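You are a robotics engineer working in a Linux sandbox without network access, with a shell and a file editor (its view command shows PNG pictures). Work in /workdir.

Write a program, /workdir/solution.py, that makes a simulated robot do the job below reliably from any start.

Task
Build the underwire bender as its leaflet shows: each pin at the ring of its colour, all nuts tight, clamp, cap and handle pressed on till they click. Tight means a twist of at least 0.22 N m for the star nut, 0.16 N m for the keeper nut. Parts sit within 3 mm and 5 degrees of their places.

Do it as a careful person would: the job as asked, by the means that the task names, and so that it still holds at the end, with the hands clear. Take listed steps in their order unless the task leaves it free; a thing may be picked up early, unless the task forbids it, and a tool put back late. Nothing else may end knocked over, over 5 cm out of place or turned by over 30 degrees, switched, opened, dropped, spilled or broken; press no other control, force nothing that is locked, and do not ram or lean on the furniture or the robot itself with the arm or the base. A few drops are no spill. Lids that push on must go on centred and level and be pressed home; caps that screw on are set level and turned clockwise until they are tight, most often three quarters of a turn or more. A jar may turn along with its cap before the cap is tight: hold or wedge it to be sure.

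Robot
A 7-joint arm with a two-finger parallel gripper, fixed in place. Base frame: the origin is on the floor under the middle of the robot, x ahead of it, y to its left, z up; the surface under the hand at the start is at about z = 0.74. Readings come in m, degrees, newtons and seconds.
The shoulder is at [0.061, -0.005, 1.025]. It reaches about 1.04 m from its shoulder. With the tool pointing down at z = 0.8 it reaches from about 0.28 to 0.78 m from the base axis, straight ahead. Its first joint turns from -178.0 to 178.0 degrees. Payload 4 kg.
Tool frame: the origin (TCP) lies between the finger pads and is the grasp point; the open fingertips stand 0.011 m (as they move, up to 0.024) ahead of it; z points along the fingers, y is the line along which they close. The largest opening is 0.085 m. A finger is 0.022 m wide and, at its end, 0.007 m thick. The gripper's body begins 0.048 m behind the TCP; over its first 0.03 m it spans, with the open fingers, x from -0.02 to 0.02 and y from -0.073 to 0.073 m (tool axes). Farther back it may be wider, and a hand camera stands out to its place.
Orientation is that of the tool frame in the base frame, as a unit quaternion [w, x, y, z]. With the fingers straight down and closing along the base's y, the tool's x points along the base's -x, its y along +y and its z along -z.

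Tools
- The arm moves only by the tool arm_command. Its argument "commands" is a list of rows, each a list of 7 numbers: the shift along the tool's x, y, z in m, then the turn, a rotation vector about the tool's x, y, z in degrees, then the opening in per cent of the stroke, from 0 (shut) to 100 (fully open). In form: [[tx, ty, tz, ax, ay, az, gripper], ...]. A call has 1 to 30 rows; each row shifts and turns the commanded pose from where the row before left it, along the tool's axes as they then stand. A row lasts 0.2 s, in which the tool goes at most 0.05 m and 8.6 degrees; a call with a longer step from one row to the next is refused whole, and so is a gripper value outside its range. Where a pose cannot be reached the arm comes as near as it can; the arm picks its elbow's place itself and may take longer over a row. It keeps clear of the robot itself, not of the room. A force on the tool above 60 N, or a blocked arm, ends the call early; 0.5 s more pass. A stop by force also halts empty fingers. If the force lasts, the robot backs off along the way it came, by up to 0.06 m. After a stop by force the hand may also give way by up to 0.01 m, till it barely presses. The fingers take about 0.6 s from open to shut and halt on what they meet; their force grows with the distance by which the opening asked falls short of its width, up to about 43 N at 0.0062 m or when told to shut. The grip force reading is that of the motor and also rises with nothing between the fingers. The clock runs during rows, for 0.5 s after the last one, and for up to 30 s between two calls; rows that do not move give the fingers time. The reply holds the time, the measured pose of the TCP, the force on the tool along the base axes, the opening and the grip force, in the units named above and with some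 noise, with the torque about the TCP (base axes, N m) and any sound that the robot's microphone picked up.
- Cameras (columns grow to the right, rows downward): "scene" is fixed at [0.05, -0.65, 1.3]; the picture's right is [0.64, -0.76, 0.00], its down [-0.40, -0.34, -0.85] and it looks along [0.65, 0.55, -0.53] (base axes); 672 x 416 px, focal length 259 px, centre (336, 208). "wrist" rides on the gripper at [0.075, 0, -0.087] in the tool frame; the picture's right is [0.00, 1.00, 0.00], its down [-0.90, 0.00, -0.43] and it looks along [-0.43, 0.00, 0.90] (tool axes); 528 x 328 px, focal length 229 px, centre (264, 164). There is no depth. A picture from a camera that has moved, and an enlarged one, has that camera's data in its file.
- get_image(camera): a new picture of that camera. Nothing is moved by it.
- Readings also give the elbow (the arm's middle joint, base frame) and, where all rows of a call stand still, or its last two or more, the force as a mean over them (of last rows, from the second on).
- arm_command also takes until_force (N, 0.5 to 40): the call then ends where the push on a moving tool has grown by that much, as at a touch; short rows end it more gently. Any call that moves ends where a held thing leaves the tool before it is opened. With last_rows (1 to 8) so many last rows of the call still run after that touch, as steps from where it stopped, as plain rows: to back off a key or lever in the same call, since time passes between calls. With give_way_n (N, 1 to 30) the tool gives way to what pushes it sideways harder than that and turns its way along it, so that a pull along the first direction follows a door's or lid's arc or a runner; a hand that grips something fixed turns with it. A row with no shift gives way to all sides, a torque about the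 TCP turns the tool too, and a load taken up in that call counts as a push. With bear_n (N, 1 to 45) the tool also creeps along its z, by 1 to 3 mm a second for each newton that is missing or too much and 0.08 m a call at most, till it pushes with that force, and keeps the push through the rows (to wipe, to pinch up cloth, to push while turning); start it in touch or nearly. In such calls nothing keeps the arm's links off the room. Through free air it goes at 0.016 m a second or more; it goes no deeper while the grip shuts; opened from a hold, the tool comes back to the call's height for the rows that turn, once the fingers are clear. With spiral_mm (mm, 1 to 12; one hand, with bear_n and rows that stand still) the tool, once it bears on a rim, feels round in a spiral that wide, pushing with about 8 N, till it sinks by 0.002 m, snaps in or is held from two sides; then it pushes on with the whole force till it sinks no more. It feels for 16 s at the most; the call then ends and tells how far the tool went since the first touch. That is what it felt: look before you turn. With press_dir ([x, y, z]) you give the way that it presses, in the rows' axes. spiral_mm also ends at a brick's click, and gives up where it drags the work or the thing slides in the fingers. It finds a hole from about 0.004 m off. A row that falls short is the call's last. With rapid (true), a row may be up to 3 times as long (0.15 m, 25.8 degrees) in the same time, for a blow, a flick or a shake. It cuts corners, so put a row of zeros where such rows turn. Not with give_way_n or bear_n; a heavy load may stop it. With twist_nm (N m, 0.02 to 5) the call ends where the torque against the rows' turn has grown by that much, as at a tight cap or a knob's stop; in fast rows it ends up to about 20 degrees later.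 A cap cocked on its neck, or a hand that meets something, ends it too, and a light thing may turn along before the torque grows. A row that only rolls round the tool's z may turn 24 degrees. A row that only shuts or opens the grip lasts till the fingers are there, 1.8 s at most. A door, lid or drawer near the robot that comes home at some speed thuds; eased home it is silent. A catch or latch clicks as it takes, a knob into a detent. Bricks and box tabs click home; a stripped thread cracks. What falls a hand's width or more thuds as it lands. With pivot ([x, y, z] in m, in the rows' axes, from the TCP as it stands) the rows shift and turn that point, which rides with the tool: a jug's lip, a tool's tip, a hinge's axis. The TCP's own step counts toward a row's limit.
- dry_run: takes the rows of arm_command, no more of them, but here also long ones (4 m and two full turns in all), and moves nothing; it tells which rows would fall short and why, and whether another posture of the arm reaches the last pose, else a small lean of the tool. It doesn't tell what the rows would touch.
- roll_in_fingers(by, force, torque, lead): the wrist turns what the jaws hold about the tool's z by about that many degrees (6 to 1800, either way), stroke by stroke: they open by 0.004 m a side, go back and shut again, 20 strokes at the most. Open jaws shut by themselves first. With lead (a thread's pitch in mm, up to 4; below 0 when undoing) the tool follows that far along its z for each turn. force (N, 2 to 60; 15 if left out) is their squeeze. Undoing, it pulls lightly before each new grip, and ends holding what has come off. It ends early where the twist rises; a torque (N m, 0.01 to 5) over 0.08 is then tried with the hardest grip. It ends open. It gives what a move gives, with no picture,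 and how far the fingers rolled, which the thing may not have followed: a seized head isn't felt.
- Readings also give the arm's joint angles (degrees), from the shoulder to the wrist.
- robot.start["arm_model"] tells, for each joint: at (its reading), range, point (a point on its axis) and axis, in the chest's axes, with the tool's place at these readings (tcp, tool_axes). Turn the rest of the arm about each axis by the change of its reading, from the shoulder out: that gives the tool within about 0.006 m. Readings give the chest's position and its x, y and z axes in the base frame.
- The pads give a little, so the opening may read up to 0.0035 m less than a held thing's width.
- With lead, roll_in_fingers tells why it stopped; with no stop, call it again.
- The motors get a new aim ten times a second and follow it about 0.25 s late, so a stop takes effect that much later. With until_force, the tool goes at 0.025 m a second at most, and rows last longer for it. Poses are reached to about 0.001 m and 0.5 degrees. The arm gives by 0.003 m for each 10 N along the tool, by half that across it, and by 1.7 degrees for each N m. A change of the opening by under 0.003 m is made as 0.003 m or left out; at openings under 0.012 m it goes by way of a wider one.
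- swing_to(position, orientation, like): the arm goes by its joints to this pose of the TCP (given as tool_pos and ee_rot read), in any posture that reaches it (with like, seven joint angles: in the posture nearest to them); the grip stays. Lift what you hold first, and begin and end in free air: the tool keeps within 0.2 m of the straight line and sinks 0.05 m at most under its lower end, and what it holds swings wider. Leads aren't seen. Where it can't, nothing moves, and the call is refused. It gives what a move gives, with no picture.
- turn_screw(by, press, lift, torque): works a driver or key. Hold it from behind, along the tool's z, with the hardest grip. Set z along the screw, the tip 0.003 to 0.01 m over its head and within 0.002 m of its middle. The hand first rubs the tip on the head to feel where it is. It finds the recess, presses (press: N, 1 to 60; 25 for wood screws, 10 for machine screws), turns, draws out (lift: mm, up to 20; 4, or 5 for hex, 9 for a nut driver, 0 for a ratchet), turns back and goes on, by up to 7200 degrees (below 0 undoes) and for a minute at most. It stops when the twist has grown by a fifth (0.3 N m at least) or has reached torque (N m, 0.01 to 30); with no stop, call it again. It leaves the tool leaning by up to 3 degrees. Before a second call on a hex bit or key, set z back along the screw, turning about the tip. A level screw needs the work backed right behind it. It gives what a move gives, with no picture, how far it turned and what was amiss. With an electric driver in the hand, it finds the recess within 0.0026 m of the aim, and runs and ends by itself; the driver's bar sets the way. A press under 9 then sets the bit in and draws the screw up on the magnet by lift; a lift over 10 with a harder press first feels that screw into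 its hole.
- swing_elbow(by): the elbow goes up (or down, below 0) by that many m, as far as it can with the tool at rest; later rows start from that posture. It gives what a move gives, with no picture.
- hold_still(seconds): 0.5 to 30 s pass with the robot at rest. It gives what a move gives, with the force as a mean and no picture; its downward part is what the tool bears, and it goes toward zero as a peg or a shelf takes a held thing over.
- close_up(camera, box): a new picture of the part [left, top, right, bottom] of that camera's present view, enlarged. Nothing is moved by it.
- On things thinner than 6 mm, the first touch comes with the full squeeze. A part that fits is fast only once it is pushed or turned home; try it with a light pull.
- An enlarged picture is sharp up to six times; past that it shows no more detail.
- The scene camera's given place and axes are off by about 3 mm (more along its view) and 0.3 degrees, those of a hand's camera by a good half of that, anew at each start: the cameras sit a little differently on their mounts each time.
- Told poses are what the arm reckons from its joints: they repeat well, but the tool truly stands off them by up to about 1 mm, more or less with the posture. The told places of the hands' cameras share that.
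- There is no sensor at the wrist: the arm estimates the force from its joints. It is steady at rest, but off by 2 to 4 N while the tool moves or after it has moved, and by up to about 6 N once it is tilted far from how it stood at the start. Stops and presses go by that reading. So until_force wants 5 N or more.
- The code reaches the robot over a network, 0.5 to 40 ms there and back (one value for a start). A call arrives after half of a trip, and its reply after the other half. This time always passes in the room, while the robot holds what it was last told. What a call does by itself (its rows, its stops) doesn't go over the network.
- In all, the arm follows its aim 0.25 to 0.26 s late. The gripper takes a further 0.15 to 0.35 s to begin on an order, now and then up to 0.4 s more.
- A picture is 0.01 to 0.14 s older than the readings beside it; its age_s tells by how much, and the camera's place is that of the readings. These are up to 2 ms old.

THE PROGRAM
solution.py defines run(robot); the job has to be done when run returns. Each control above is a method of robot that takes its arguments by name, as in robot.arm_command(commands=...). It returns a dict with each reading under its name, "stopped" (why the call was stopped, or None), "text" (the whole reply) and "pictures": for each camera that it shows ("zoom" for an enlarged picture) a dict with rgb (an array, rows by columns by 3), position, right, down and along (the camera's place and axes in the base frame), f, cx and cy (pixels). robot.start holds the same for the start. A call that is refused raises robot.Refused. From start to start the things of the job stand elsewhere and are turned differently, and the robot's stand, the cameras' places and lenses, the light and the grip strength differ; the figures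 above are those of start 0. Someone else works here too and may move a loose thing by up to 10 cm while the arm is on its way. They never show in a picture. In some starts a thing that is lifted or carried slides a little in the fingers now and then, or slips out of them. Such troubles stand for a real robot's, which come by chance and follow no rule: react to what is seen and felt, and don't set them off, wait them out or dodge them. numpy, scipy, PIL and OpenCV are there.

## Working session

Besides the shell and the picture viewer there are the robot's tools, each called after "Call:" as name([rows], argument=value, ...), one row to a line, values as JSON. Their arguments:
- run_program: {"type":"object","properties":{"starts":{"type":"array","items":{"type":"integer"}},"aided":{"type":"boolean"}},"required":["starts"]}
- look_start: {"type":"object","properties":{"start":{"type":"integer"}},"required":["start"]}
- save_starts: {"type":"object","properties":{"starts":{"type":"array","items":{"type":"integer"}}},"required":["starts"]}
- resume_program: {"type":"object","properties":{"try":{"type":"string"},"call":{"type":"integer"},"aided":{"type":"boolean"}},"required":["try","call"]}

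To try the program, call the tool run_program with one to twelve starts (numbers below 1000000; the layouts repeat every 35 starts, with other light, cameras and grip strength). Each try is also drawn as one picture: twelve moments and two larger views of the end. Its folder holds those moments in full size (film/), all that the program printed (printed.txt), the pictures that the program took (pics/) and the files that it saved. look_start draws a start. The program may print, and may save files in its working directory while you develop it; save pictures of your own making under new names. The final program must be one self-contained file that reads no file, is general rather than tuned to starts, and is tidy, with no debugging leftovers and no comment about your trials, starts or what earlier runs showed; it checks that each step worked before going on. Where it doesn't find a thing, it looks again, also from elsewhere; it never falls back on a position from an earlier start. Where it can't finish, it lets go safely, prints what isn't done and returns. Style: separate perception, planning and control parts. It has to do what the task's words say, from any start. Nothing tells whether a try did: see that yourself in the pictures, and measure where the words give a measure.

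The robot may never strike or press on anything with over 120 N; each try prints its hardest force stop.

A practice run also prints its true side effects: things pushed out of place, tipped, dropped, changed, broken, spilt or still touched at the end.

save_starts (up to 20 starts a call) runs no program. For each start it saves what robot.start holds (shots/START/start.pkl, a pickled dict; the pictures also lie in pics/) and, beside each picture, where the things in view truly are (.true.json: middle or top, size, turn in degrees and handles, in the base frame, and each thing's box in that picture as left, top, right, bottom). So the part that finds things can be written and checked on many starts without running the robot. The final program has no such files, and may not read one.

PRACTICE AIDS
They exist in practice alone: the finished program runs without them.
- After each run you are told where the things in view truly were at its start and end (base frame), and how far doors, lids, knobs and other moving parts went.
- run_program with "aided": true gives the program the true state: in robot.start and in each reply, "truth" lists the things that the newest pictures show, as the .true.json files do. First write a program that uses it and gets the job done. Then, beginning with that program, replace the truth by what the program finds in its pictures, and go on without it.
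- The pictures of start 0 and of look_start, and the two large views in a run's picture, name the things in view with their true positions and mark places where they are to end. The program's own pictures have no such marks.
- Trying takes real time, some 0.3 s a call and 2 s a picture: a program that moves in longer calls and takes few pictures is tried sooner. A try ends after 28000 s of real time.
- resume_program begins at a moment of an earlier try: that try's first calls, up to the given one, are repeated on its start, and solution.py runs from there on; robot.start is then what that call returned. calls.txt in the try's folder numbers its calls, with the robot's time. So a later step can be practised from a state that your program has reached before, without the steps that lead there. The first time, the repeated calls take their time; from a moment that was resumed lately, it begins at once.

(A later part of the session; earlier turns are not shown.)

View /workdir/v/a.png

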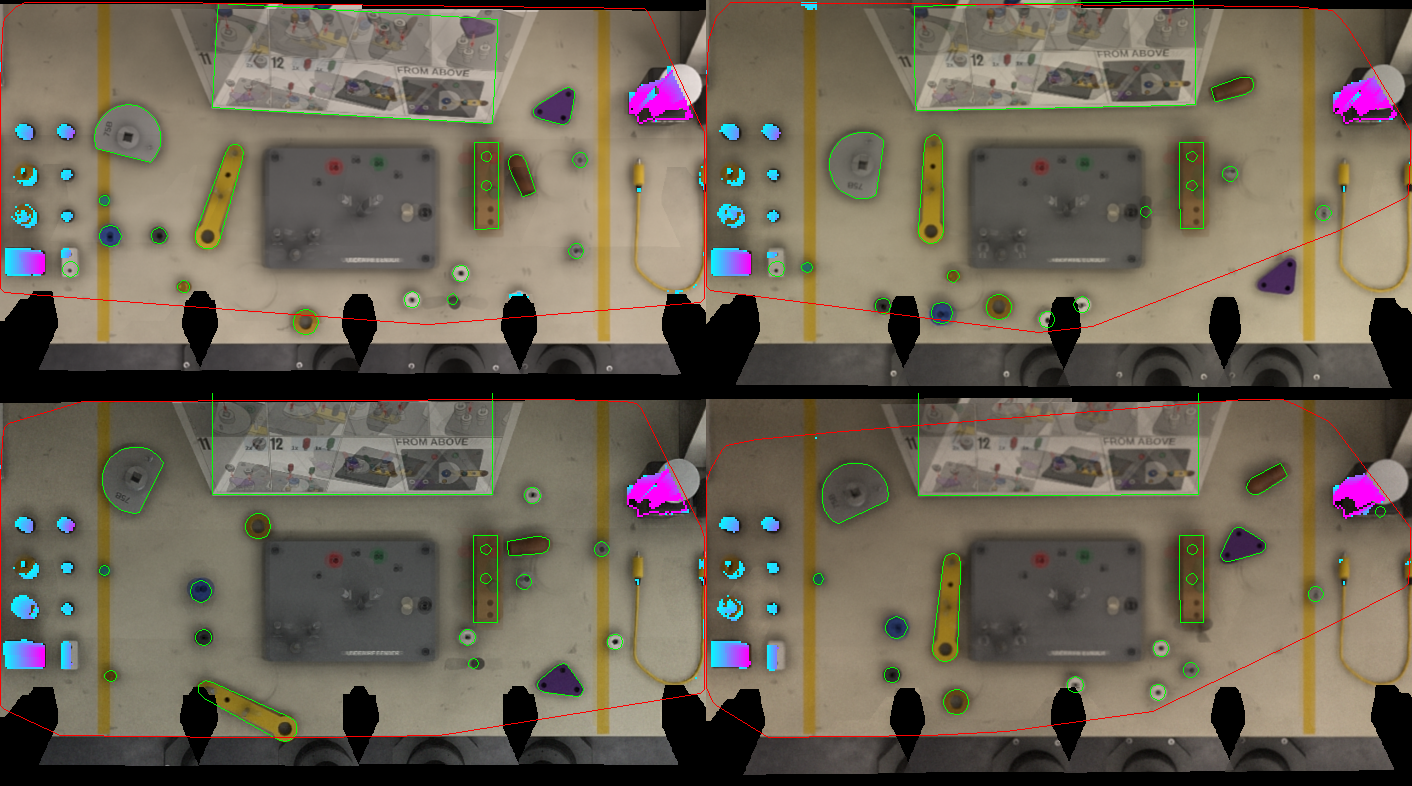

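```bash
cd /workdir && wc -l src/*.py exp/*.py *.py && cat src/a_head.py src/b_kit.py
```

```text
   236 src/a_head.py
   189 src/b_kit.py
   297 src/c_vision.py
   237 src/d_scene.py
    60 src/e_plan.py
   206 src/f_grasp.py
   102 src/g_control.py
    47 exp/base0.py
     6 exp/blob.py
     1 exp/blobbed.py
    28 exp/col.py
    17 exp/data.py
    22 exp/edge.py
    24 exp/find.py
     5 exp/findsum.py
    29 exp/he.py
    18 exp/inv.py
    13 exp/layouts.py
    17 exp/leaf.py
    18 exp/log.py
    23 exp/m1.py
    19 exp/m2.py
    42 exp/m3.py
    48 exp/m4.py
    20 exp/m5.py
    15 exp/m6.py
     8 exp/m7.py
    20 exp/m8.py
    10 exp/ov.py
    11 exp/p1.py
    13 exp/p2.py
    37 exp/p3.py
    35 exp/p4.py
    32 exp/pad.py
   121 exp/phys.py
     8 exp/show.py
     1 exp/state0.py
    36 exp/survey1.py
    33 exp/survey2.py
    10 exp/t1.py
    13 exp/t2.py
     7 exp/t3.py
    14 exp/t4.py
     7 exp/t5.py
     5 build.py
    71 dev.py
    15 lay.py
    13 mont.py
  1067 solution.py
  3326 total
"""Builds the underwire bender from its kit, in the order of its leaflet.

Sections: geometry, models of the kit, perception, planning, control, the job.
Lengths are in metres (the kit's drawings in millimetres), angles in degrees.
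"""
import itertools
from dataclasses import dataclass, field
from functools import cached_property

import cv2
import numpy as np
from scipy import ndimage
from scipy.spatial import cKDTree
from scipy.spatial.transform import Rotation

MM = 1e-3
UP = np.array([0.0, 0.0, 1.0])


class Trouble(Exception):
    """A step did not work; it may be tried again."""


# ======================================================================== geometry

def turn(axis, degrees):
    """Rotation matrix about a unit axis, given as a vector or as 'x', 'y' or 'z'."""
    if isinstance(axis, str):
        axis = np.eye(3)["xyz".index(axis)]
    return cv2.Rodrigues(np.radians(degrees) * np.asarray(axis, float))[0]


def frame(position=(0.0, 0.0, 0.0), rotation=None):
    pose = np.eye(4)
    pose[:3, 3] = position
    if rotation is not None:
        pose[:3, :3] = rotation
    return pose


def flat(x, y, z, yaw=0.0):
    return frame((x, y, z), turn("z", yaw))


def inverse(pose):
    return frame(-pose[:3, :3].T @ pose[:3, 3], pose[:3, :3].T)


def carry(pose, points):
    return np.asarray(points) @ pose[:3, :3].T + pose[:3, 3]


def shifted(pose, shift):
    return frame(pose[:3, 3] + shift, pose[:3, :3])


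def nudged(pose, step, pivot):
    """The pose shifted by step[:3] and turned by the vector step[3:] (radians) about a point."""
    rotation = cv2.Rodrigues(np.asarray(step[3:], float))[0]
    return frame(pivot + rotation @ (pose[:3, 3] - pivot) + step[:3], rotation @ pose[:3, :3])


def yaw_of(pose):
    return np.degrees(np.arctan2(pose[1, 0], pose[0, 0]))


def lean_of(pose):
    return np.degrees(np.arccos(np.clip(pose[2, 2], -1.0, 1.0)))


def wrapped(degrees):
    return (degrees + 180.0) % 360.0 - 180.0


def heading(vector):
    return np.degrees(np.arctan2(vector[1], vector[0]))


def unit(vectors):
    return vectors / (np.linalg.norm(vectors, axis=-1, keepdims=True) + 1e-12)


def gap_between(a, b):
    """Distance and angle between two poses."""
    angle = Rotation.from_matrix(a[:3, :3].T @ b[:3, :3]).magnitude()
    return np.linalg.norm(a[:3, 3] - b[:3, 3]), np.degrees(angle)


def arc(x, y, radius, start=0.0, end=360.0, count=48):
    angles = np.radians(np.linspace(start, end, count + 1))
    return np.stack([x + radius * np.cos(angles), y + radius * np.sin(angles)], 1)


def rounded_hull(centres, radius):
    points = np.vstack([arc(x, y, radius) for x, y in centres]).astype(np.float32)
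    hull = cv2.convexHull(points)[:, 0].astype(float)
    return np.vstack([hull, hull[:1]])


def along(line, z, step):
    """Evenly spaced points and tangents on a level polyline."""
    lengths = np.linalg.norm(np.diff(line, axis=0), axis=1)
    run = np.concatenate([[0.0], np.cumsum(lengths)])
    count = max(int(run[-1] / step), 12)
    at = (np.arange(count) + 0.5) * run[-1] / count
    piece = np.searchsorted(run, at) - 1
    tangents = unit(np.diff(line, axis=0))[piece]
    points = line[piece] + tangents * (at - run[piece])[:, None]
    return np.column_stack([points, np.full(count, z)]), np.column_stack([tangents, np.zeros(count)])


class Turned:
    """A solid of revolution about an upright axis; profiles are (radius, height) in mm, bottom up."""

    def __init__(self, outer, bore=None, at=(0.0, 0.0), rims=None):
        self.outer = np.array(outer, float) * MM
        self.bore = None if bore is None else np.array(bore, float) * MM
        self.at = np.array(at, float) * MM
        self.rims = np.array(list(outer) + list(bore or []) if rims is None else rims, float) * MM
        reach = self.outer[:, 0].max()
        self.box = np.array([[*(self.at - reach), self.outer[0, 1]], [*(self.at + reach), self.outer[-1, 1]]])

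    def contains(self, points, skin):
        radius = np.hypot(points[..., 0] - self.at[0], points[..., 1] - self.at[1])
        z = points[..., 2]
        inside = (z > self.outer[0, 1] + skin) & (z < self.outer[-1, 1] - skin)
        inside &= radius < np.interp(z, self.outer[:, 1], self.outer[:, 0]) - skin
        if self.bore is not None:
            inside &= radius > np.interp(z, self.bore[:, 1], self.bore[:, 0], left=-1.0, right=-1.0) + skin
        return inside

    def edges(self, eye, step):
        found = [along(arc(*self.at, radius), z, step) for radius, z in self.rims]
        toward = eye[:2] - self.at
        bearing = np.arctan2(toward[1], toward[0])
        for (r0, z0), (r1, z1) in zip(self.outer[:-1], self.outer[1:]):
            if z1 - z0 < 2.0 * MM:
                continue
            slope = (r1 - r0) / (z1 - z0)
            cosine = (r0 + slope * (eye[2] - z0)) / (np.linalg.norm(toward) + 1e-9)
            if abs(cosine) > 0.95:
                continue
            count = max(int((z1 - z0) / step), 1)
            z = z0 + (np.arange(count) + 0.5) / count * (z1 - z0)
            for side in (-1.0, 1.0):
                angle = bearing + side * np.arccos(cosine)
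                out = np.array([np.cos(angle), np.sin(angle)])
                points = np.column_stack([self.at + np.outer(r0 + slope * (z - z0), out), z])
                found.append((points, np.tile(unit(np.append(slope * out, 1.0)), (count, 1))))
        return found


class Slab:
    """A flat solid: a closed outline with holes (closed lines) between two heights, in mm."""
    GRAIN = 0.1 * MM

    def __init__(self, outline, low, high, holes=(), marks=()):
        self.lines = [np.array(line, float) * MM for line in (outline, *holes)]
        self.marks = [np.array(line, float) * MM for line in marks]
        self.low, self.high = low * MM, high * MM
        self.box = np.array([[*self.lines[0].min(0), self.low], [*self.lines[0].max(0), self.high]])
        self.corner = self.box[0, :2] - 2 * self.GRAIN

    @cached_property
    def depth(self):
        size = np.ceil((self.box[1, :2] - self.corner) / self.GRAIN).astype(int) + 3
        mask = np.zeros(size[::-1], np.uint8)
        for index, line in enumerate(self.lines):
            cv2.fillPoly(mask, [np.round((line - self.corner) / self.GRAIN).astype(np.int32)], int(index == 0))
        return (cv2.distanceTransform(mask, cv2.DIST_L2, 3) - 1.0) * self.GRAIN

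    def contains(self, points, skin):
        cell = np.round((points[..., :2] - self.corner) / self.GRAIN).astype(int)
        depth = self.depth[np.clip(cell[..., 1], 0, self.depth.shape[0] - 1),
                           np.clip(cell[..., 0], 0, self.depth.shape[1] - 1)]
        return (depth > skin) & (points[..., 2] > self.low + skin) & (points[..., 2] < self.high - skin)

    def edges(self, eye, step):
        found = [along(line, z, step) for line in self.lines for z in (self.low, self.high)]
        return found + [along(line, self.high, step) for line in self.marks]


class Shape:
    """A rigid thing made of solids, in its own frame (z up, origin under its axis)."""

    def __init__(self, *solids):
        self.solids = solids
        corners = np.vstack([solid.box for solid in solids])
        self.box = np.array([corners.min(0), corners.max(0)])
        self.middle = self.box.mean(0)
        self.size = self.box[1] - self.box[0]
        self.is_round = all(isinstance(solid, Turned) for solid in solids)

    @cached_property
    def surface(self):
        """Points on the surface: 2 mm apart, or more on large solids."""
        found = []
        for solid in self.solids:
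            step = max(2.0 * MM, np.ptp(solid.box, axis=0).max() / 80.0)
            axes = [np.linspace(low + 0.2 * MM, high - 0.2 * MM, int((high - low) / step) + 2) for low, high in solid.box.T]
            grid = np.stack(np.meshgrid(*axes, indexing="ij"), -1)
            inside = solid.contains(grid, 0.0)
            found.append(grid[inside & ~ndimage.binary_erosion(inside)])
        return np.vstack(found)

    @cached_property
    def spots(self):
        """A few hundred points scattered over the bulkiest solid, which bears the thing's colour."""
        bulk = max(self.solids, key=lambda solid: np.ptp(solid.box, axis=0).prod())
        return np.random.default_rng(0).permutation(self.surface[bulk.contains(self.surface, 0.0)])[:300]

    def contains(self, points, skin):
        return np.any([solid.contains(points, skin) for solid in self.solids], axis=0)

    def blocks(self, points, eye, skin=0.12 * MM):
        """Which of the points this shape hides from the eye."""
        hidden = np.zeros(len(points), bool)
        rays = eye - points
        rays = np.where(np.abs(rays) < 1e-9, 1e-9, rays)
        for solid in self.solids:
            ends = (solid.box[:, None] - points) / rays
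            near, far = np.maximum(ends.min(0).max(1), 0.0), np.minimum(ends.max(0).min(1), 1.0)
            crossing = np.flatnonzero((near < far) & ~hidden)
            if len(crossing):
                share = near[crossing, None] + np.outer((far - near)[crossing], np.linspace(0.0, 1.0, 40) ** 1.5)
                probes = points[crossing, None] + share[..., None] * rays[crossing, None]
                hidden[crossing] = solid.contains(probes, skin).any(1)
        return hidden

    def edges(self, eye, step):
        """Points and tangents of the edges and outlines that show from the eye."""
        found = [piece for solid in self.solids for piece in solid.edges(eye, step)]
        points, tangents = np.vstack([p for p, _ in found]), np.vstack([t for _, t in found])
        shown = ~self.blocks(points, eye)
        return points[shown], tangents[shown]


# ======================================================================== the kit and the hand

def closed(*pieces):
    line = np.vstack(pieces)
    return np.vstack([line, line[:1]])


def rectangle(x0, x1, y0, y1):
    return closed([(x1, y1), (x0, y1), (x0, y0), (x1, y0)])


def block(x0, x1, y0, y1, z0, z1):
    return Slab(rectangle(x0, x1, y0, y1), z0, z1)


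def peg(radius, low, high, at=(0.0, 0.0)):
    return Turned([(radius, low), (radius, high - 1.5), (radius - 1.0, high)], at=at,
                  rims=[(radius, low), (radius - 1.0, high)])


# The base plate's frame: origin on its top at the centre post, x toward the lock hole, y toward the leaflet.
PLATE_THICKNESS = 16.0 * MM
STOP_HOLES = [(78.0 * np.cos(a), 78.0 * np.sin(a)) for a in np.radians([45.0, 70.0, 95.0, 120.0, 145.0])]
LOCK_HOLE = (97.0, 0.0)
STUDS = [(-124.0, -39.0), (-74.0, -39.0), (-99.0, -65.0)]
ROLLER_PEG, HANDLE_PEG, CLAMP_PEG = (63.0, 0.0), (131.0, 0.0), (-6.0, -36.0)
RING_RADIUS = 11.0
SQUARE_HOLE = rectangle(-6.8, 6.8, -6.8, 6.8)
KEEPER_HOLES = [(25.0, 0.0), (-25.0, 0.0), (0.0, -26.0)]

PLATE = Shape(
    Slab(rounded_hull([(104, 88), (-134, 88), (-134, -76), (104, -76)], 8.0), -16.0, 0.0,
         marks=[arc(*hole, 3.9) for hole in (*STOP_HOLES, LOCK_HOLE)] + [arc(*LOCK_HOLE, RING_RADIUS)]),
    Turned([(7.7, 0.0), (7.7, 8.0)], at=(72.3, 0.0)),
    Turned([(9.7, 0.0), (9.7, 18.0)]), block(-6.5, 6.5, -6.5, 6.5, 18.0, 36.6), peg(5.0, 36.6, 50.0),
    *[Turned([(8.0, 0.0), (8.0, 17.0)], at=stud) for stud in STUDS],
    *[peg(4.0, 17.0, top, stud) for stud, top in zip(STUDS, (47.0, 47.0, 41.0))])

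ROLLER = Shape(Turned([(12.0, 0.0), (12.0, 13.4), (11.4, 14.0)], [(4.3, 0.0), (4.3, 13.2), (5.1, 14.0)]))
STOP_PIN = Shape(Turned([(3.5, 0.0), (3.5, 11.0)]), Turned([(8.0, 11.0), (8.0, 33.5), (6.8, 35.0)]))
SHAPES = {
    "thrust washer": Shape(Turned([(19.0, 0.0), (19.0, 7.4), (18.4, 8.0)], [(10.3, 0.0), (10.3, 7.2), (11.1, 8.0)])),
    "bending arm": Shape(
        Slab(closed(arc(0.0, 0.0, 19.0, 43.2, 316.8), arc(131.5, 0.0, 13.0, -90.0, 90.0, 12)), 0.0, 9.0,
             [arc(0.0, 0.0, 10.3), arc(*LOCK_HOLE, 4.2)]),
        peg(4.0, 9.0, 33.5, ROLLER_PEG), peg(5.0, 9.0, 31.0, HANDLE_PEG)),
    "black lock pin": Shape(Turned([(4.0, 0.0), (4.0, 30.0)]), Turned([(8.0, 30.0), (8.0, 51.8), (6.8, 53.0)])),
    "wire former": Shape(
        Slab(closed(arc(0.0, 0.0, 50.0, -122.0, 122.0, 64)), 0.0, 10.0, [SQUARE_HOLE]),
        Slab(arc(0.0, 0.0, 16.0), 10.0, 22.0, [SQUARE_HOLE]), peg(3.0, 10.0, 21.0, CLAMP_PEG)),
    "star nut": Shape(Turned([(11.0, 0.0), (11.0, 7.0)], [(5.3, 0.0), (5.3, 7.0)]),
                      Turned([(16.3, 7.0), (16.3, 18.0)], [(5.3, 7.0), (5.3, 18.0)])),
    "bending roller": ROLLER,
    "wire clamp": Shape(Turned([(9.0, 0.0), (9.0, 14.4), (7.5, 16.0)])),
    "arm handle": Shape(Turned([(11.0, 0.0), (11.0, 21.0), (12.6, 35.0), (12.8, 48.0), (10.8, 57.7), (4.8, 62.0)],
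                               rims=[(11.0, 0.0), (11.0, 21.0), (4.8, 62.0)])),
    "roller cap": Shape(Turned([(8.0, 0.0), (8.0, 11.5), (6.5, 13.0)])),
    "guide roller": ROLLER,
    "keeper plate": Shape(Slab(rounded_hull(KEEPER_HOLES, 10.0), 0.0, 8.0, [arc(*hole, 4.3) for hole in KEEPER_HOLES])),
    "keeper nut": Shape(Turned([(7.7, 0.0), (7.7, 6.0)], [(4.3, 0.0), (4.3, 6.0)]),
                        Turned([(11.5, 6.0), (11.5, 18.0)], [(4.3, 6.0), (4.3, 18.0)])),
    "red stop pin": STOP_PIN,
    "green stop pin": STOP_PIN,
    "pin rack": Shape(Slab(rectangle(-18.0, 18.0, -65.0, 65.0), 0.0, 34.0, marks=[arc(0.0, y, 3.9) for y in (-44, 0, 44)])),
    "leaflet": Shape(block(-210.0, 210.0, 0.0, 300.0, -7.0, 0.0)),
}
LEAFLET_LEAN = 30.0
RACK_HOLE_FLOOR = 23.0 * MM

# Colours against that of the bench: lightness, how far it may vary, redness, yellowness.
TINTS = {
    "leaflet": (1.0, 0.4, -0.017, -0.047), "pin rack": (0.76, 0.15, 0.067, 0.118),
    "bending arm": (0.82, 0.15, 0.053, 0.34), "wire former": (0.88, 0.14, -0.022, -0.057),
    "keeper plate": (0.73, 0.15, 0.124, -0.25), "star nut": (0.72, 0.14, -0.118, -0.345),
    "thrust washer": (0.72, 0.16, 0.079, 0.3), "roller cap": (0.75, 0.14, -0.265, -0.18),
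    "red stop pin": (0.68, 0.14, 0.42, 0.16), "green stop pin": (0.68, 0.14, -0.235, -0.01),
    "arm handle": (0.66, 0.14, 0.112, 0.12), "wire clamp": (0.72, 0.16, 0.079, 0.3),
    "black lock pin": (0.54, 0.12, -0.015, -0.045), "bending roller": (0.61, 0.11, -0.026, -0.063),
    "guide roller": (1.1, 0.18, -0.015, -0.046), "keeper nut": (0.92, 0.25, -0.02, -0.056),
}
BENCH_TINT, TAPE_TINT = (1.0, 0.2, 0.0, 0.0), (0.9, 0.15, 0.051, 0.29)
REVERSIBLE = ("thrust washer", "bending roller", "guide roller", "keeper plate")
LOOK_ALIKES = ("bending roller", "guide roller", "keeper nut")


@dataclass(frozen=True)
class Pinch:
    """Two opposite faces of a part; lengths in mm."""
    point: tuple            # midway between them
    width: float
    depth: float            # how far the fingertips pass that point while the part stands upright
    across: tuple = None    # the line of closing; None on a round body
    cost: float = 0.0


PINCHES = {
    "thrust washer": [Pinch((0, 0, 4), 38.0, 2.5)],
    "bending arm": [Pinch((56, 0, 4.5), 26.0, 3.0, (0, 1, 0)), Pinch((*ROLLER_PEG, 20), 8.0, 9.5, cost=12.0)],
    "black lock pin": [Pinch((0, 0, 42), 16.0, 8.0)],
    "wire former": [Pinch((0, 0, 16), 32.0, 4.5)],
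    "star nut": [Pinch((0, 0, 12), 33.0, 5.5)],
    "bending roller": [Pinch((0, 0, 7), 24.0, 5.0)],
    "wire clamp": [Pinch((0, 0, 8), 18.0, 4.5)],
    "arm handle": [Pinch((0, 0, 39), 25.5, 13.0), Pinch((0, 0, 31), 62.0, 0.0, (0, 0, 1), cost=15.0)],
    "roller cap": [Pinch((0, 0, 6.5), 16.0, 3.5)],
    "guide roller": [Pinch((0, 0, 7), 24.0, 5.0)],
    "keeper plate": [Pinch((0, -13, 4), 46.0, 2.5, (0, 1, 0)),
                     *[Pinch((side * 12.0, -12.5, 4), 56.0, 2.5, (side * 0.721, 0.693, 0), cost=6.0) for side in (-1, 1)]],
    "keeper nut": [Pinch((0, 0, 12), 23.5, 6.0)],
    "red stop pin": [Pinch((0, 0, 25), 16.0, 9.0)],
    "green stop pin": [Pinch((0, 0, 25), 16.0, 9.0)],
}


@dataclass(frozen=True)
class Step:
    """One part put in its place; lengths in mm."""
    name: str
    seat: tuple             # where the part's origin goes, in the frame of its carrier
    entry: float            # how far above the seat it first meets its peg or hole
    fit: str = "loose"      # or "press" or "screw"
    carrier: str = None     # the part that bears the seat; None for the base plate
    twist: float = 0.0      # N m


STEPS = [
    Step("thrust washer", (0, 0, 0), 50),
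    Step("bending arm", (0, 0, 8), 42),
    Step("black lock pin", (*LOCK_HOLE, -21), 30, carrier="bending arm"),
    Step("wire former", (0, 0, 18), 32),
    Step("star nut", (0, 0, 40), 10, "screw", twist=0.22),
    Step("bending roller", (*ROLLER_PEG, 9), 24.5, carrier="bending arm"),
    Step("wire clamp", (*CLAMP_PEG, 10), 11, "press", "wire former"),
    Step("arm handle", (*HANDLE_PEG, 9), 22, "press", "bending arm"),
    Step("roller cap", (*ROLLER_PEG, 23), 10.5, "press", "bending arm"),
    *[Step("guide roller", (*stud, 17), entry) for stud, entry in zip(STUDS, (30, 30, 24))],
    Step("keeper plate", (-99, -39, 31), 16),
    *[Step("keeper nut", (*stud, 39), 8, "screw", twist=0.16) for stud in STUDS[:2]],
    Step("red stop pin", (*STOP_HOLES[3], -11), 11),
    Step("green stop pin", (*STOP_HOLES[1], -11), 11),
]


@dataclass(eq=False)
class Part:
    name: str
    pose: np.ndarray = None
    seated: bool = False

    @property
    def shape(self):
        return SHAPES[self.name]

    @property
    def is_round(self):
        return self.shape.is_round

    @property
    def middle(self):
        return carry(self.pose, self.shape.middle)

    @property
    def points(self):
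        return carry(self.pose, self.shape.surface)


STROKE = 0.085
PAD_HALF_WIDTH = 0.011
MOUNT = frame((0.075, 0.0, -0.087), turn("z", 90.0) @ turn("x", -25.48))


def fingertip(opening):
    """How far the fingertips stand ahead of the TCP; their linkage swings on an arc."""
    return np.sqrt(0.0575 ** 2 - (opening / 2.0 - 0.0057) ** 2) - 0.033


def finger_boxes(opening):
    """Pads, their carriers and their links as (x0, x1, y0, y1, z0, z1) in mm, in the tool frame."""
    half, tip = opening / 2.0 / MM, fingertip(opening) / MM
    one = [(-11.0, 11.0, half, half + 7.0, tip - 38.0, tip), (-8.0, 8.0, half + 6.0, half + 13.5, tip - 45.0, tip - 5.0),
           (-20.0, 20.0, half, half + 17.0, tip - 50.0, tip - 37.0), (-20.0, 20.0, half, half + 33.0, -48.0, tip - 43.0)]
    return one + [(x0, x1, -y1, -y0, z0, z1) for x0, x1, y0, y1, z0, z1 in one]


BODY_BOXES = [(-20.0, 20.0, -73.0, 73.0, -80.0, -48.0), (-42.0, 42.0, -42.0, 42.0, -320.0, -72.0),
              (42.0, 100.0, -26.0, 26.0, -122.0, -72.0), (42.0, 92.0, -50.0, 50.0, -168.0, -122.0),
              (-62.0, -42.0, -22.0, 22.0, -118.0, -70.0)]
```

```bash
cd /workdir && cat src/c_vision.py
```

```text
# ======================================================================== perception

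class View:
    """A picture with the pose of its camera (x right, y down, z along the view)."""

    def __init__(self, picture, tool, mount, opening):
        axes = np.column_stack([picture["right"], picture["down"], picture["along"]])
        self.tool = frame(tool[:3, 3], Rotation.from_matrix(axes).as_matrix() @ MOUNT[:3, :3].T)
        self.pose, self.opening = self.tool @ mount, opening
        self.f, self.centre = picture["f"], np.array([picture["cx"], picture["cy"]]) - 0.5
        self.rgb = np.asarray(picture["rgb"], np.float32)
        self.size = np.array(self.rgb.shape[1::-1])
        self.smooth = cv2.GaussianBlur(self.rgb, (0, 0), 0.7)
        self.screens = [(Shape(*[block(*box) for box in finger_boxes(opening) + BODY_BOXES[:1]]), self.tool)]

    @property
    def eye(self):
        return self.pose[:3, 3]

    def project(self, points, pose=None):
        local = carry(inverse(self.pose if pose is None else pose), points)
        return self.centre + self.f * local[..., :2] / np.maximum(local[..., 2:], 1e-3)

    def rays(self, pixels):
        pixels = np.asarray(pixels, float)
        local = np.concatenate([(pixels - self.centre) / self.f, np.ones_like(pixels[..., :1])], -1)
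        return local @ self.pose[:3, :3].T

    def on_level(self, pixels, z):
        rays = self.rays(pixels)
        return self.eye + rays * ((z - self.eye[2]) / rays[..., 2:])

    def pixel_size(self, point):
        return max((point - self.eye) @ self.pose[:3, 2], 0.02) / self.f

    def shows(self, points, border=3.0):
        """Which points lie in the picture and are not behind a known screen such as a finger."""
        pixels = self.project(points)
        shown = ((pixels > border) & (pixels < self.size - 1 - border)).all(-1)
        for shape, pose in self.screens:
            back = inverse(pose)
            shown[shown] = ~shape.blocks(carry(back, points[shown]), carry(back, self.eye))
        return shown

    @cached_property
    def clear(self):
        """1 where the picture shows the room, 0 where it shows the hand."""
        mask = np.ones(self.size[::-1], np.float32)
        for box in finger_boxes(self.opening) + BODY_BOXES[:1]:
            corners = np.array(list(itertools.product(box[:2], box[2:4], box[4:]))) * MM
            pixels = np.clip(self.project(carry(self.tool, corners)), -8000, 8000).astype(np.int32)
            cv2.fillConvexPoly(mask, cv2.convexHull(pixels), 0.0)
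        mask[[0, -1]] = mask[:, [0, -1]] = 0.0
        return cv2.erode(mask, np.ones((7, 7), np.uint8))

    @cached_property
    def trust(self):
        """How much each pixel tells about the bench: most where it looks straight down."""
        rows, columns = np.indices(self.clear.shape, np.float32)
        steepness = -unit(self.rays(np.dstack([columns, rows])))[..., 2]
        return (self.clear * np.clip(steepness - 0.55, 0.0, 1.0) ** 2).astype(np.float32)


def grain_of(tone):
    """Edge direction at each pixel as cosine and sine of twice its angle, scaled by its clearness."""
    gx = cv2.Sobel(tone, cv2.CV_32F, 1, 0, scale=0.125)
    gy = cv2.Sobel(tone, cv2.CV_32F, 0, 1, scale=0.125)
    total = np.ones((1, 3), np.float32)
    xx, yy, xy = (cv2.transform(product, total) for product in (gx * gx, gy * gy, gx * gy))
    return np.dstack([xx - yy, 2.0 * xy]) / (xx + yy + 0.15)[..., None]


def sample(image, pixels):
    """Interpolated values of an image at an array of pixel positions."""
    pixels = np.asarray(pixels, np.float32)
    count, width = pixels.size // 2, 1024
    grid = np.zeros(((count // width + 1) * width, 2), np.float32)
    grid[:count] = pixels.reshape(-1, 2)
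    values = cv2.remap(image, grid.reshape(-1, width, 2), None, cv2.INTER_LINEAR, borderMode=cv2.BORDER_REPLICATE)
    return values.reshape(len(grid), -1)[:count].reshape(pixels.shape[:-1] + image.shape[2:])


def visible_edges(view, shape, pose, spacing=4.0):
    """Edge points and tangents of a shape, in its own frame, that a view shows."""
    step = spacing * view.pixel_size(carry(pose, shape.middle))
    points, tangents = shape.edges(carry(inverse(pose), view.eye), step)
    shown = view.shows(carry(pose, points))
    return points[shown], tangents[shown]


def image_normals(view, points, tangents):
    pixels = view.project(points)
    ahead = unit(view.project(points + 0.1 * MM * tangents) - pixels)
    return pixels, np.stack([-ahead[..., 1], ahead[..., 0]], -1)


def edge_peaks(view, pixels, normals, reach):
    """Offsets (px) and strengths (0 to 1) of the picture's edges along each normal."""
    offsets = np.arange(-np.ceil(reach) - 2.0, np.ceil(reach) + 2.5)
    sideways = np.stack([normals[:, 1], -normals[:, 0]], 1)
    line = pixels[:, None] + offsets[None, :, None] * normals[:, None]
    colours = sum(sample(view.smooth, line + side * sideways[:, None]) for side in (-1.5, 0.0, 1.5)) / 3.0
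    slope = np.linalg.norm(colours[:, 2:] - colours[:, :-2], axis=2) / 2.0
    before, here, after = slope[:, :-2], slope[:, 1:-1], slope[:, 2:]
    peak = (here >= before) & (here > after)
    fine = np.where(peak, 0.5 * (before - after) / np.minimum(before - 2.0 * here + after, -1e-6), 0.0)
    return offsets[2:-2] + fine, peak * here ** 2 / (here ** 2 + 0.09 * (colours[:, 2:-2].mean(2) + 8.0))


def pull_of_edges(offsets, strengths, moved, width):
    """For each sample: how far the nearby edges pull it, and how much that counts."""
    apart = offsets - moved[:, None]
    weights = strengths * np.exp(-0.5 * (apart / width) ** 2)
    total = weights.sum(1)
    return (weights * apart).sum(1) / (total + 1e-9), total / (total + 0.25)


def settle(matches, spread, offset, widths):
    """Linear fit of sample motions to edges. matches: (jacobian, offsets, strengths) per view."""
    step = np.zeros(len(spread))
    for width in widths:
        system, side = np.diag(1.0 / spread ** 2), -(offset + step) / spread ** 2
        for jacobian, offsets, strengths in matches:
            pull, weight = pull_of_edges(offsets, strengths, jacobian @ step, width)
            weighted = jacobian.T * (weight / max(width, 1.0) ** 2 / 4.0)
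            system, side = system + weighted @ jacobian, side + weighted @ pull
        step = step + np.linalg.solve(system, side)
    return step


def motion_jacobian(view, points, normals, pivot):
    """Motion of each point along its image normal for a shift and a turn about the pivot."""
    local = carry(inverse(view.pose), points)
    slope = np.column_stack([normals, -(normals * local[:, :2]).sum(1) / local[:, 2]]) * (view.f / local[:, 2:])
    slope = slope @ view.pose[:3, :3].T
    return np.hstack([slope, np.cross(points - pivot, slope)])


def edge_support(views, shape, pose):
    """Share of the shape's edges that the pictures confirm."""
    support = []
    for view in views:
        points, tangents = visible_edges(view, shape, pose)
        if len(points):
            pixels, normals = image_normals(view, carry(pose, points), tangents @ pose[:3, :3].T)
            offsets, strengths = edge_peaks(view, pixels, normals, 3.0)
            support.append((strengths * np.exp(-0.5 * (offsets / 1.2) ** 2)).max(1))
    return float(np.concatenate(support).mean()) if support else 0.0


def align(views, shape, pose, freedom, reach=6.0, pivot=None):
    """Moves a pose until the shape's edges lie on those of the pictures.

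    freedom: rows of (shift, turn vector), each as long as that motion is uncertain.
    """
    freedom = np.asarray(freedom, float)
    moved = np.zeros(len(freedom))
    for width in (reach, max(reach / 2.5, 1.5), 1.2):
        centre = carry(pose, shape.middle) if pivot is None else pivot
        matches = []
        for view in views:
            points, tangents = visible_edges(view, shape, pose)
            if len(points) > 5:
                points = carry(pose, points)
                pixels, normals = image_normals(view, points, tangents @ pose[:3, :3].T)
                jacobian = motion_jacobian(view, points, normals, centre) @ freedom.T
                matches.append((jacobian, *edge_peaks(view, pixels, normals, 2.5 * width + 1.0)))
        step = settle(matches, np.ones(len(freedom)), moved, np.geomspace(width, max(width / 2.0, 0.8), 8))
        pose, moved = nudged(pose, step @ freedom, centre), moved + step
    return pose


def freedoms(shifts=(), turns=()):
    """Rows for align: shift vectors in m and turn vectors in degrees."""
    return [[*s, 0.0, 0.0, 0.0] for s in shifts] + [[0.0, 0.0, 0.0, *np.radians(t)] for t in turns]


class Chart:
    """A level map of the bench: its frame lies on the bench top, columns run along x, rows along y."""

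    def __init__(self, origin, low, high, cell):
        self.origin, self.low, self.cell = origin, np.array(low, float), cell
        self.size = tuple(int(count) for count in (np.array(high) - low) / cell)

    def cells(self, points):
        return (carry(inverse(self.origin), points)[..., :2] - self.low) / self.cell

    def points(self, cells, level=0.0):
        places = self.low + np.asarray(cells) * self.cell
        return carry(self.origin, np.concatenate([places, np.full_like(places[..., :1], level)], -1))

    def fill(self, image, points, value):
        """Paints the outline of the points into an image of the chart."""
        cv2.fillConvexPoly(image, cv2.convexHull(np.round(self.cells(points)).astype(np.int32)), value)

    def lay(self, view, image, level):
        """An image of a view, drawn on the plane at that height over the bench."""
        plane = np.array([[self.cell, 0, self.low[0]], [0, self.cell, self.low[1]], [0, 0, level], [0, 0, 1]])
        lens = np.array([[view.f, 0, view.centre[0]], [0, view.f, view.centre[1]], [0, 0, 1]])
        homography = lens @ (inverse(view.pose) @ self.origin)[:3] @ plane
        return cv2.warpPerspective(image, homography, self.size, flags=cv2.INTER_LINEAR | cv2.WARP_INVERSE_MAP)

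    def merge(self, views, layers, level, doubt):
        """Mean of layers that the views gave for that height; it fades where their trust is under the doubt."""
        total, weights = 0.0, doubt
        for view, layer in zip(views, layers):
            weight = cv2.erode(self.lay(view, view.trust, level), np.ones((3, 3), np.uint8))
            weight = weight.reshape(weight.shape + (1,) * (layer.ndim - 2))
            total, weights = total + weight * layer, weights + weight
        return total / weights

    def grain(self, views, level):
        """Edge directions that the views agree on at that height."""
        layers = (grain_of(self.lay(view, np.sqrt(view.smooth + 8.0), level)) for view in views)
        return cv2.GaussianBlur(self.merge(views, layers, level, 0.004), (0, 0), 0.8)


def stencil(points, tangents, cell):
    """Edge points (about the origin) drawn as a filter that answers to matching edge directions."""
    half = int(np.abs(points[:, :2]).max() / cell) + 2
    image = np.zeros((2 * half + 1, 2 * half + 1, 2), np.float32)
    angle = 2.0 * np.arctan2(tangents[:, 1], tangents[:, 0])
    column, row = np.round(points[:, :2] / cell + half).astype(int).T
    np.add.at(image, (row, column), -np.column_stack([np.cos(angle), np.sin(angle)]) / len(points))
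    return image


def footprint(points, cell):
    """Points (about the origin) drawn as a filter: the mean over their outline less half that around it."""
    half = int(np.abs(points[:, :2]).max() / cell) + 6
    body = np.zeros((2 * half + 1, 2 * half + 1), np.uint8)
    cv2.fillConvexPoly(body, cv2.convexHull(np.round(points[:, :2] / cell + half).astype(np.int32)), 1)
    ring = cv2.dilate(body, np.ones((9, 9), np.uint8)) - cv2.dilate(body, np.ones((3, 3), np.uint8))
    return (body / body.sum() - 0.5 * ring / ring.sum()).astype(np.float32)


def answer(image, kernel):
    return cv2.transform(np.dstack([cv2.filter2D(image[..., k], -1, kernel[..., k], borderType=cv2.BORDER_CONSTANT)
                                    for k in range(2)]), np.ones((1, 2), np.float32))


def peaks(score, count, apart):
    """Cells (column, row) of the highest local maxima."""
    top = (score == cv2.dilate(score, np.ones((2 * apart + 1, 2 * apart + 1), np.uint8))) & (score > 0.0)
    rows, columns = np.nonzero(top)
    order = np.argsort(-score[rows, columns])[:count]
    return list(zip(columns[order], rows[order]))


def on_bench(spread, turn_spread=0.0, rise=0.0):
    """Freedoms of a thing that stays level."""
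    return freedoms([(spread, 0, 0), (0, spread, 0), (0, 0, rise)], [(0, 0, turn_spread)])


def find_plate(view, bench_z):
    """The base plate's pose in a wide picture of the bench, with the share of its edges that were seen."""
    middle = view.on_level(view.size * (0.5, 0.35), bench_z)
    chart = Chart(flat(*middle[:2], bench_z), (-0.55, -0.55), (0.55, 0.55), 3.0 * MM)
    grain = cv2.GaussianBlur(chart.grain([view], PLATE_THICKNESS), (0, 0), 0.8)
    points, tangents = PLATE.edges(10.0 * UP, 1.5 * MM)
    top = np.abs(points[:, 2]) < MM
    guesses = []
    for yaw in range(0, 360, 3):
        rotation = turn("z", yaw)
        score = answer(grain, stencil(points[top] @ rotation.T, tangents[top] @ rotation.T, chart.cell))
        guesses += [(score[row, column], column, row, yaw) for column, row in peaks(score, 2, 15)]
    fits = []
    for _, column, row, yaw in sorted(guesses, reverse=True)[:12]:
        pose = flat(*chart.points((column, row), PLATE_THICKNESS), yaw)
        pose = align([view], PLATE, pose, on_bench(6 * MM, 3.0, 4 * MM), 4.0)
        fits.append((edge_support([view], PLATE, pose), pose))
    return max(fits, key=lambda fit: fit[0], default=(0.0, None))



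def calibrate(views, plate):
    """Fits the plate's pose and the camera's place on the hand to pictures from many sides."""
    mount, moved = MOUNT, np.zeros(12)
    spread = np.array([3 * MM] * 3 + [1e-9, 1e-9, 0.02] + [3 * MM] * 3 + [0.004] * 3)
    for width in (5.0, 3.0, 2.0, 1.5, 1.2, 1.2):
        matches = []
        for view in views:
            view.pose = view.tool @ mount
            points, tangents = visible_edges(view, PLATE, plate, 3.0)
            if len(points) > 20:
                points, axes = carry(plate, points), view.tool[:3, :3]
                pixels, normals = image_normals(view, points, tangents @ plate[:3, :3].T)
                of_plate = motion_jacobian(view, points, normals, plate[:3, 3])
                of_camera = -motion_jacobian(view, points, normals, view.eye)
                matches.append((np.hstack([of_plate, of_camera[:, :3] @ axes, of_camera[:, 3:] @ axes]),
                                *edge_peaks(view, pixels, normals, 2.5 * width + 1.0)))
        step = settle(matches, spread, moved, np.geomspace(width, max(width / 1.5, 0.8), 6))
        plate, mount, moved = nudged(plate, step[:6], plate[:3, 3]), nudged(mount, step[6:], mount[:3, 3]), moved + step
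    for view in views:
        view.pose = view.tool @ mount
    return plate, mount
```

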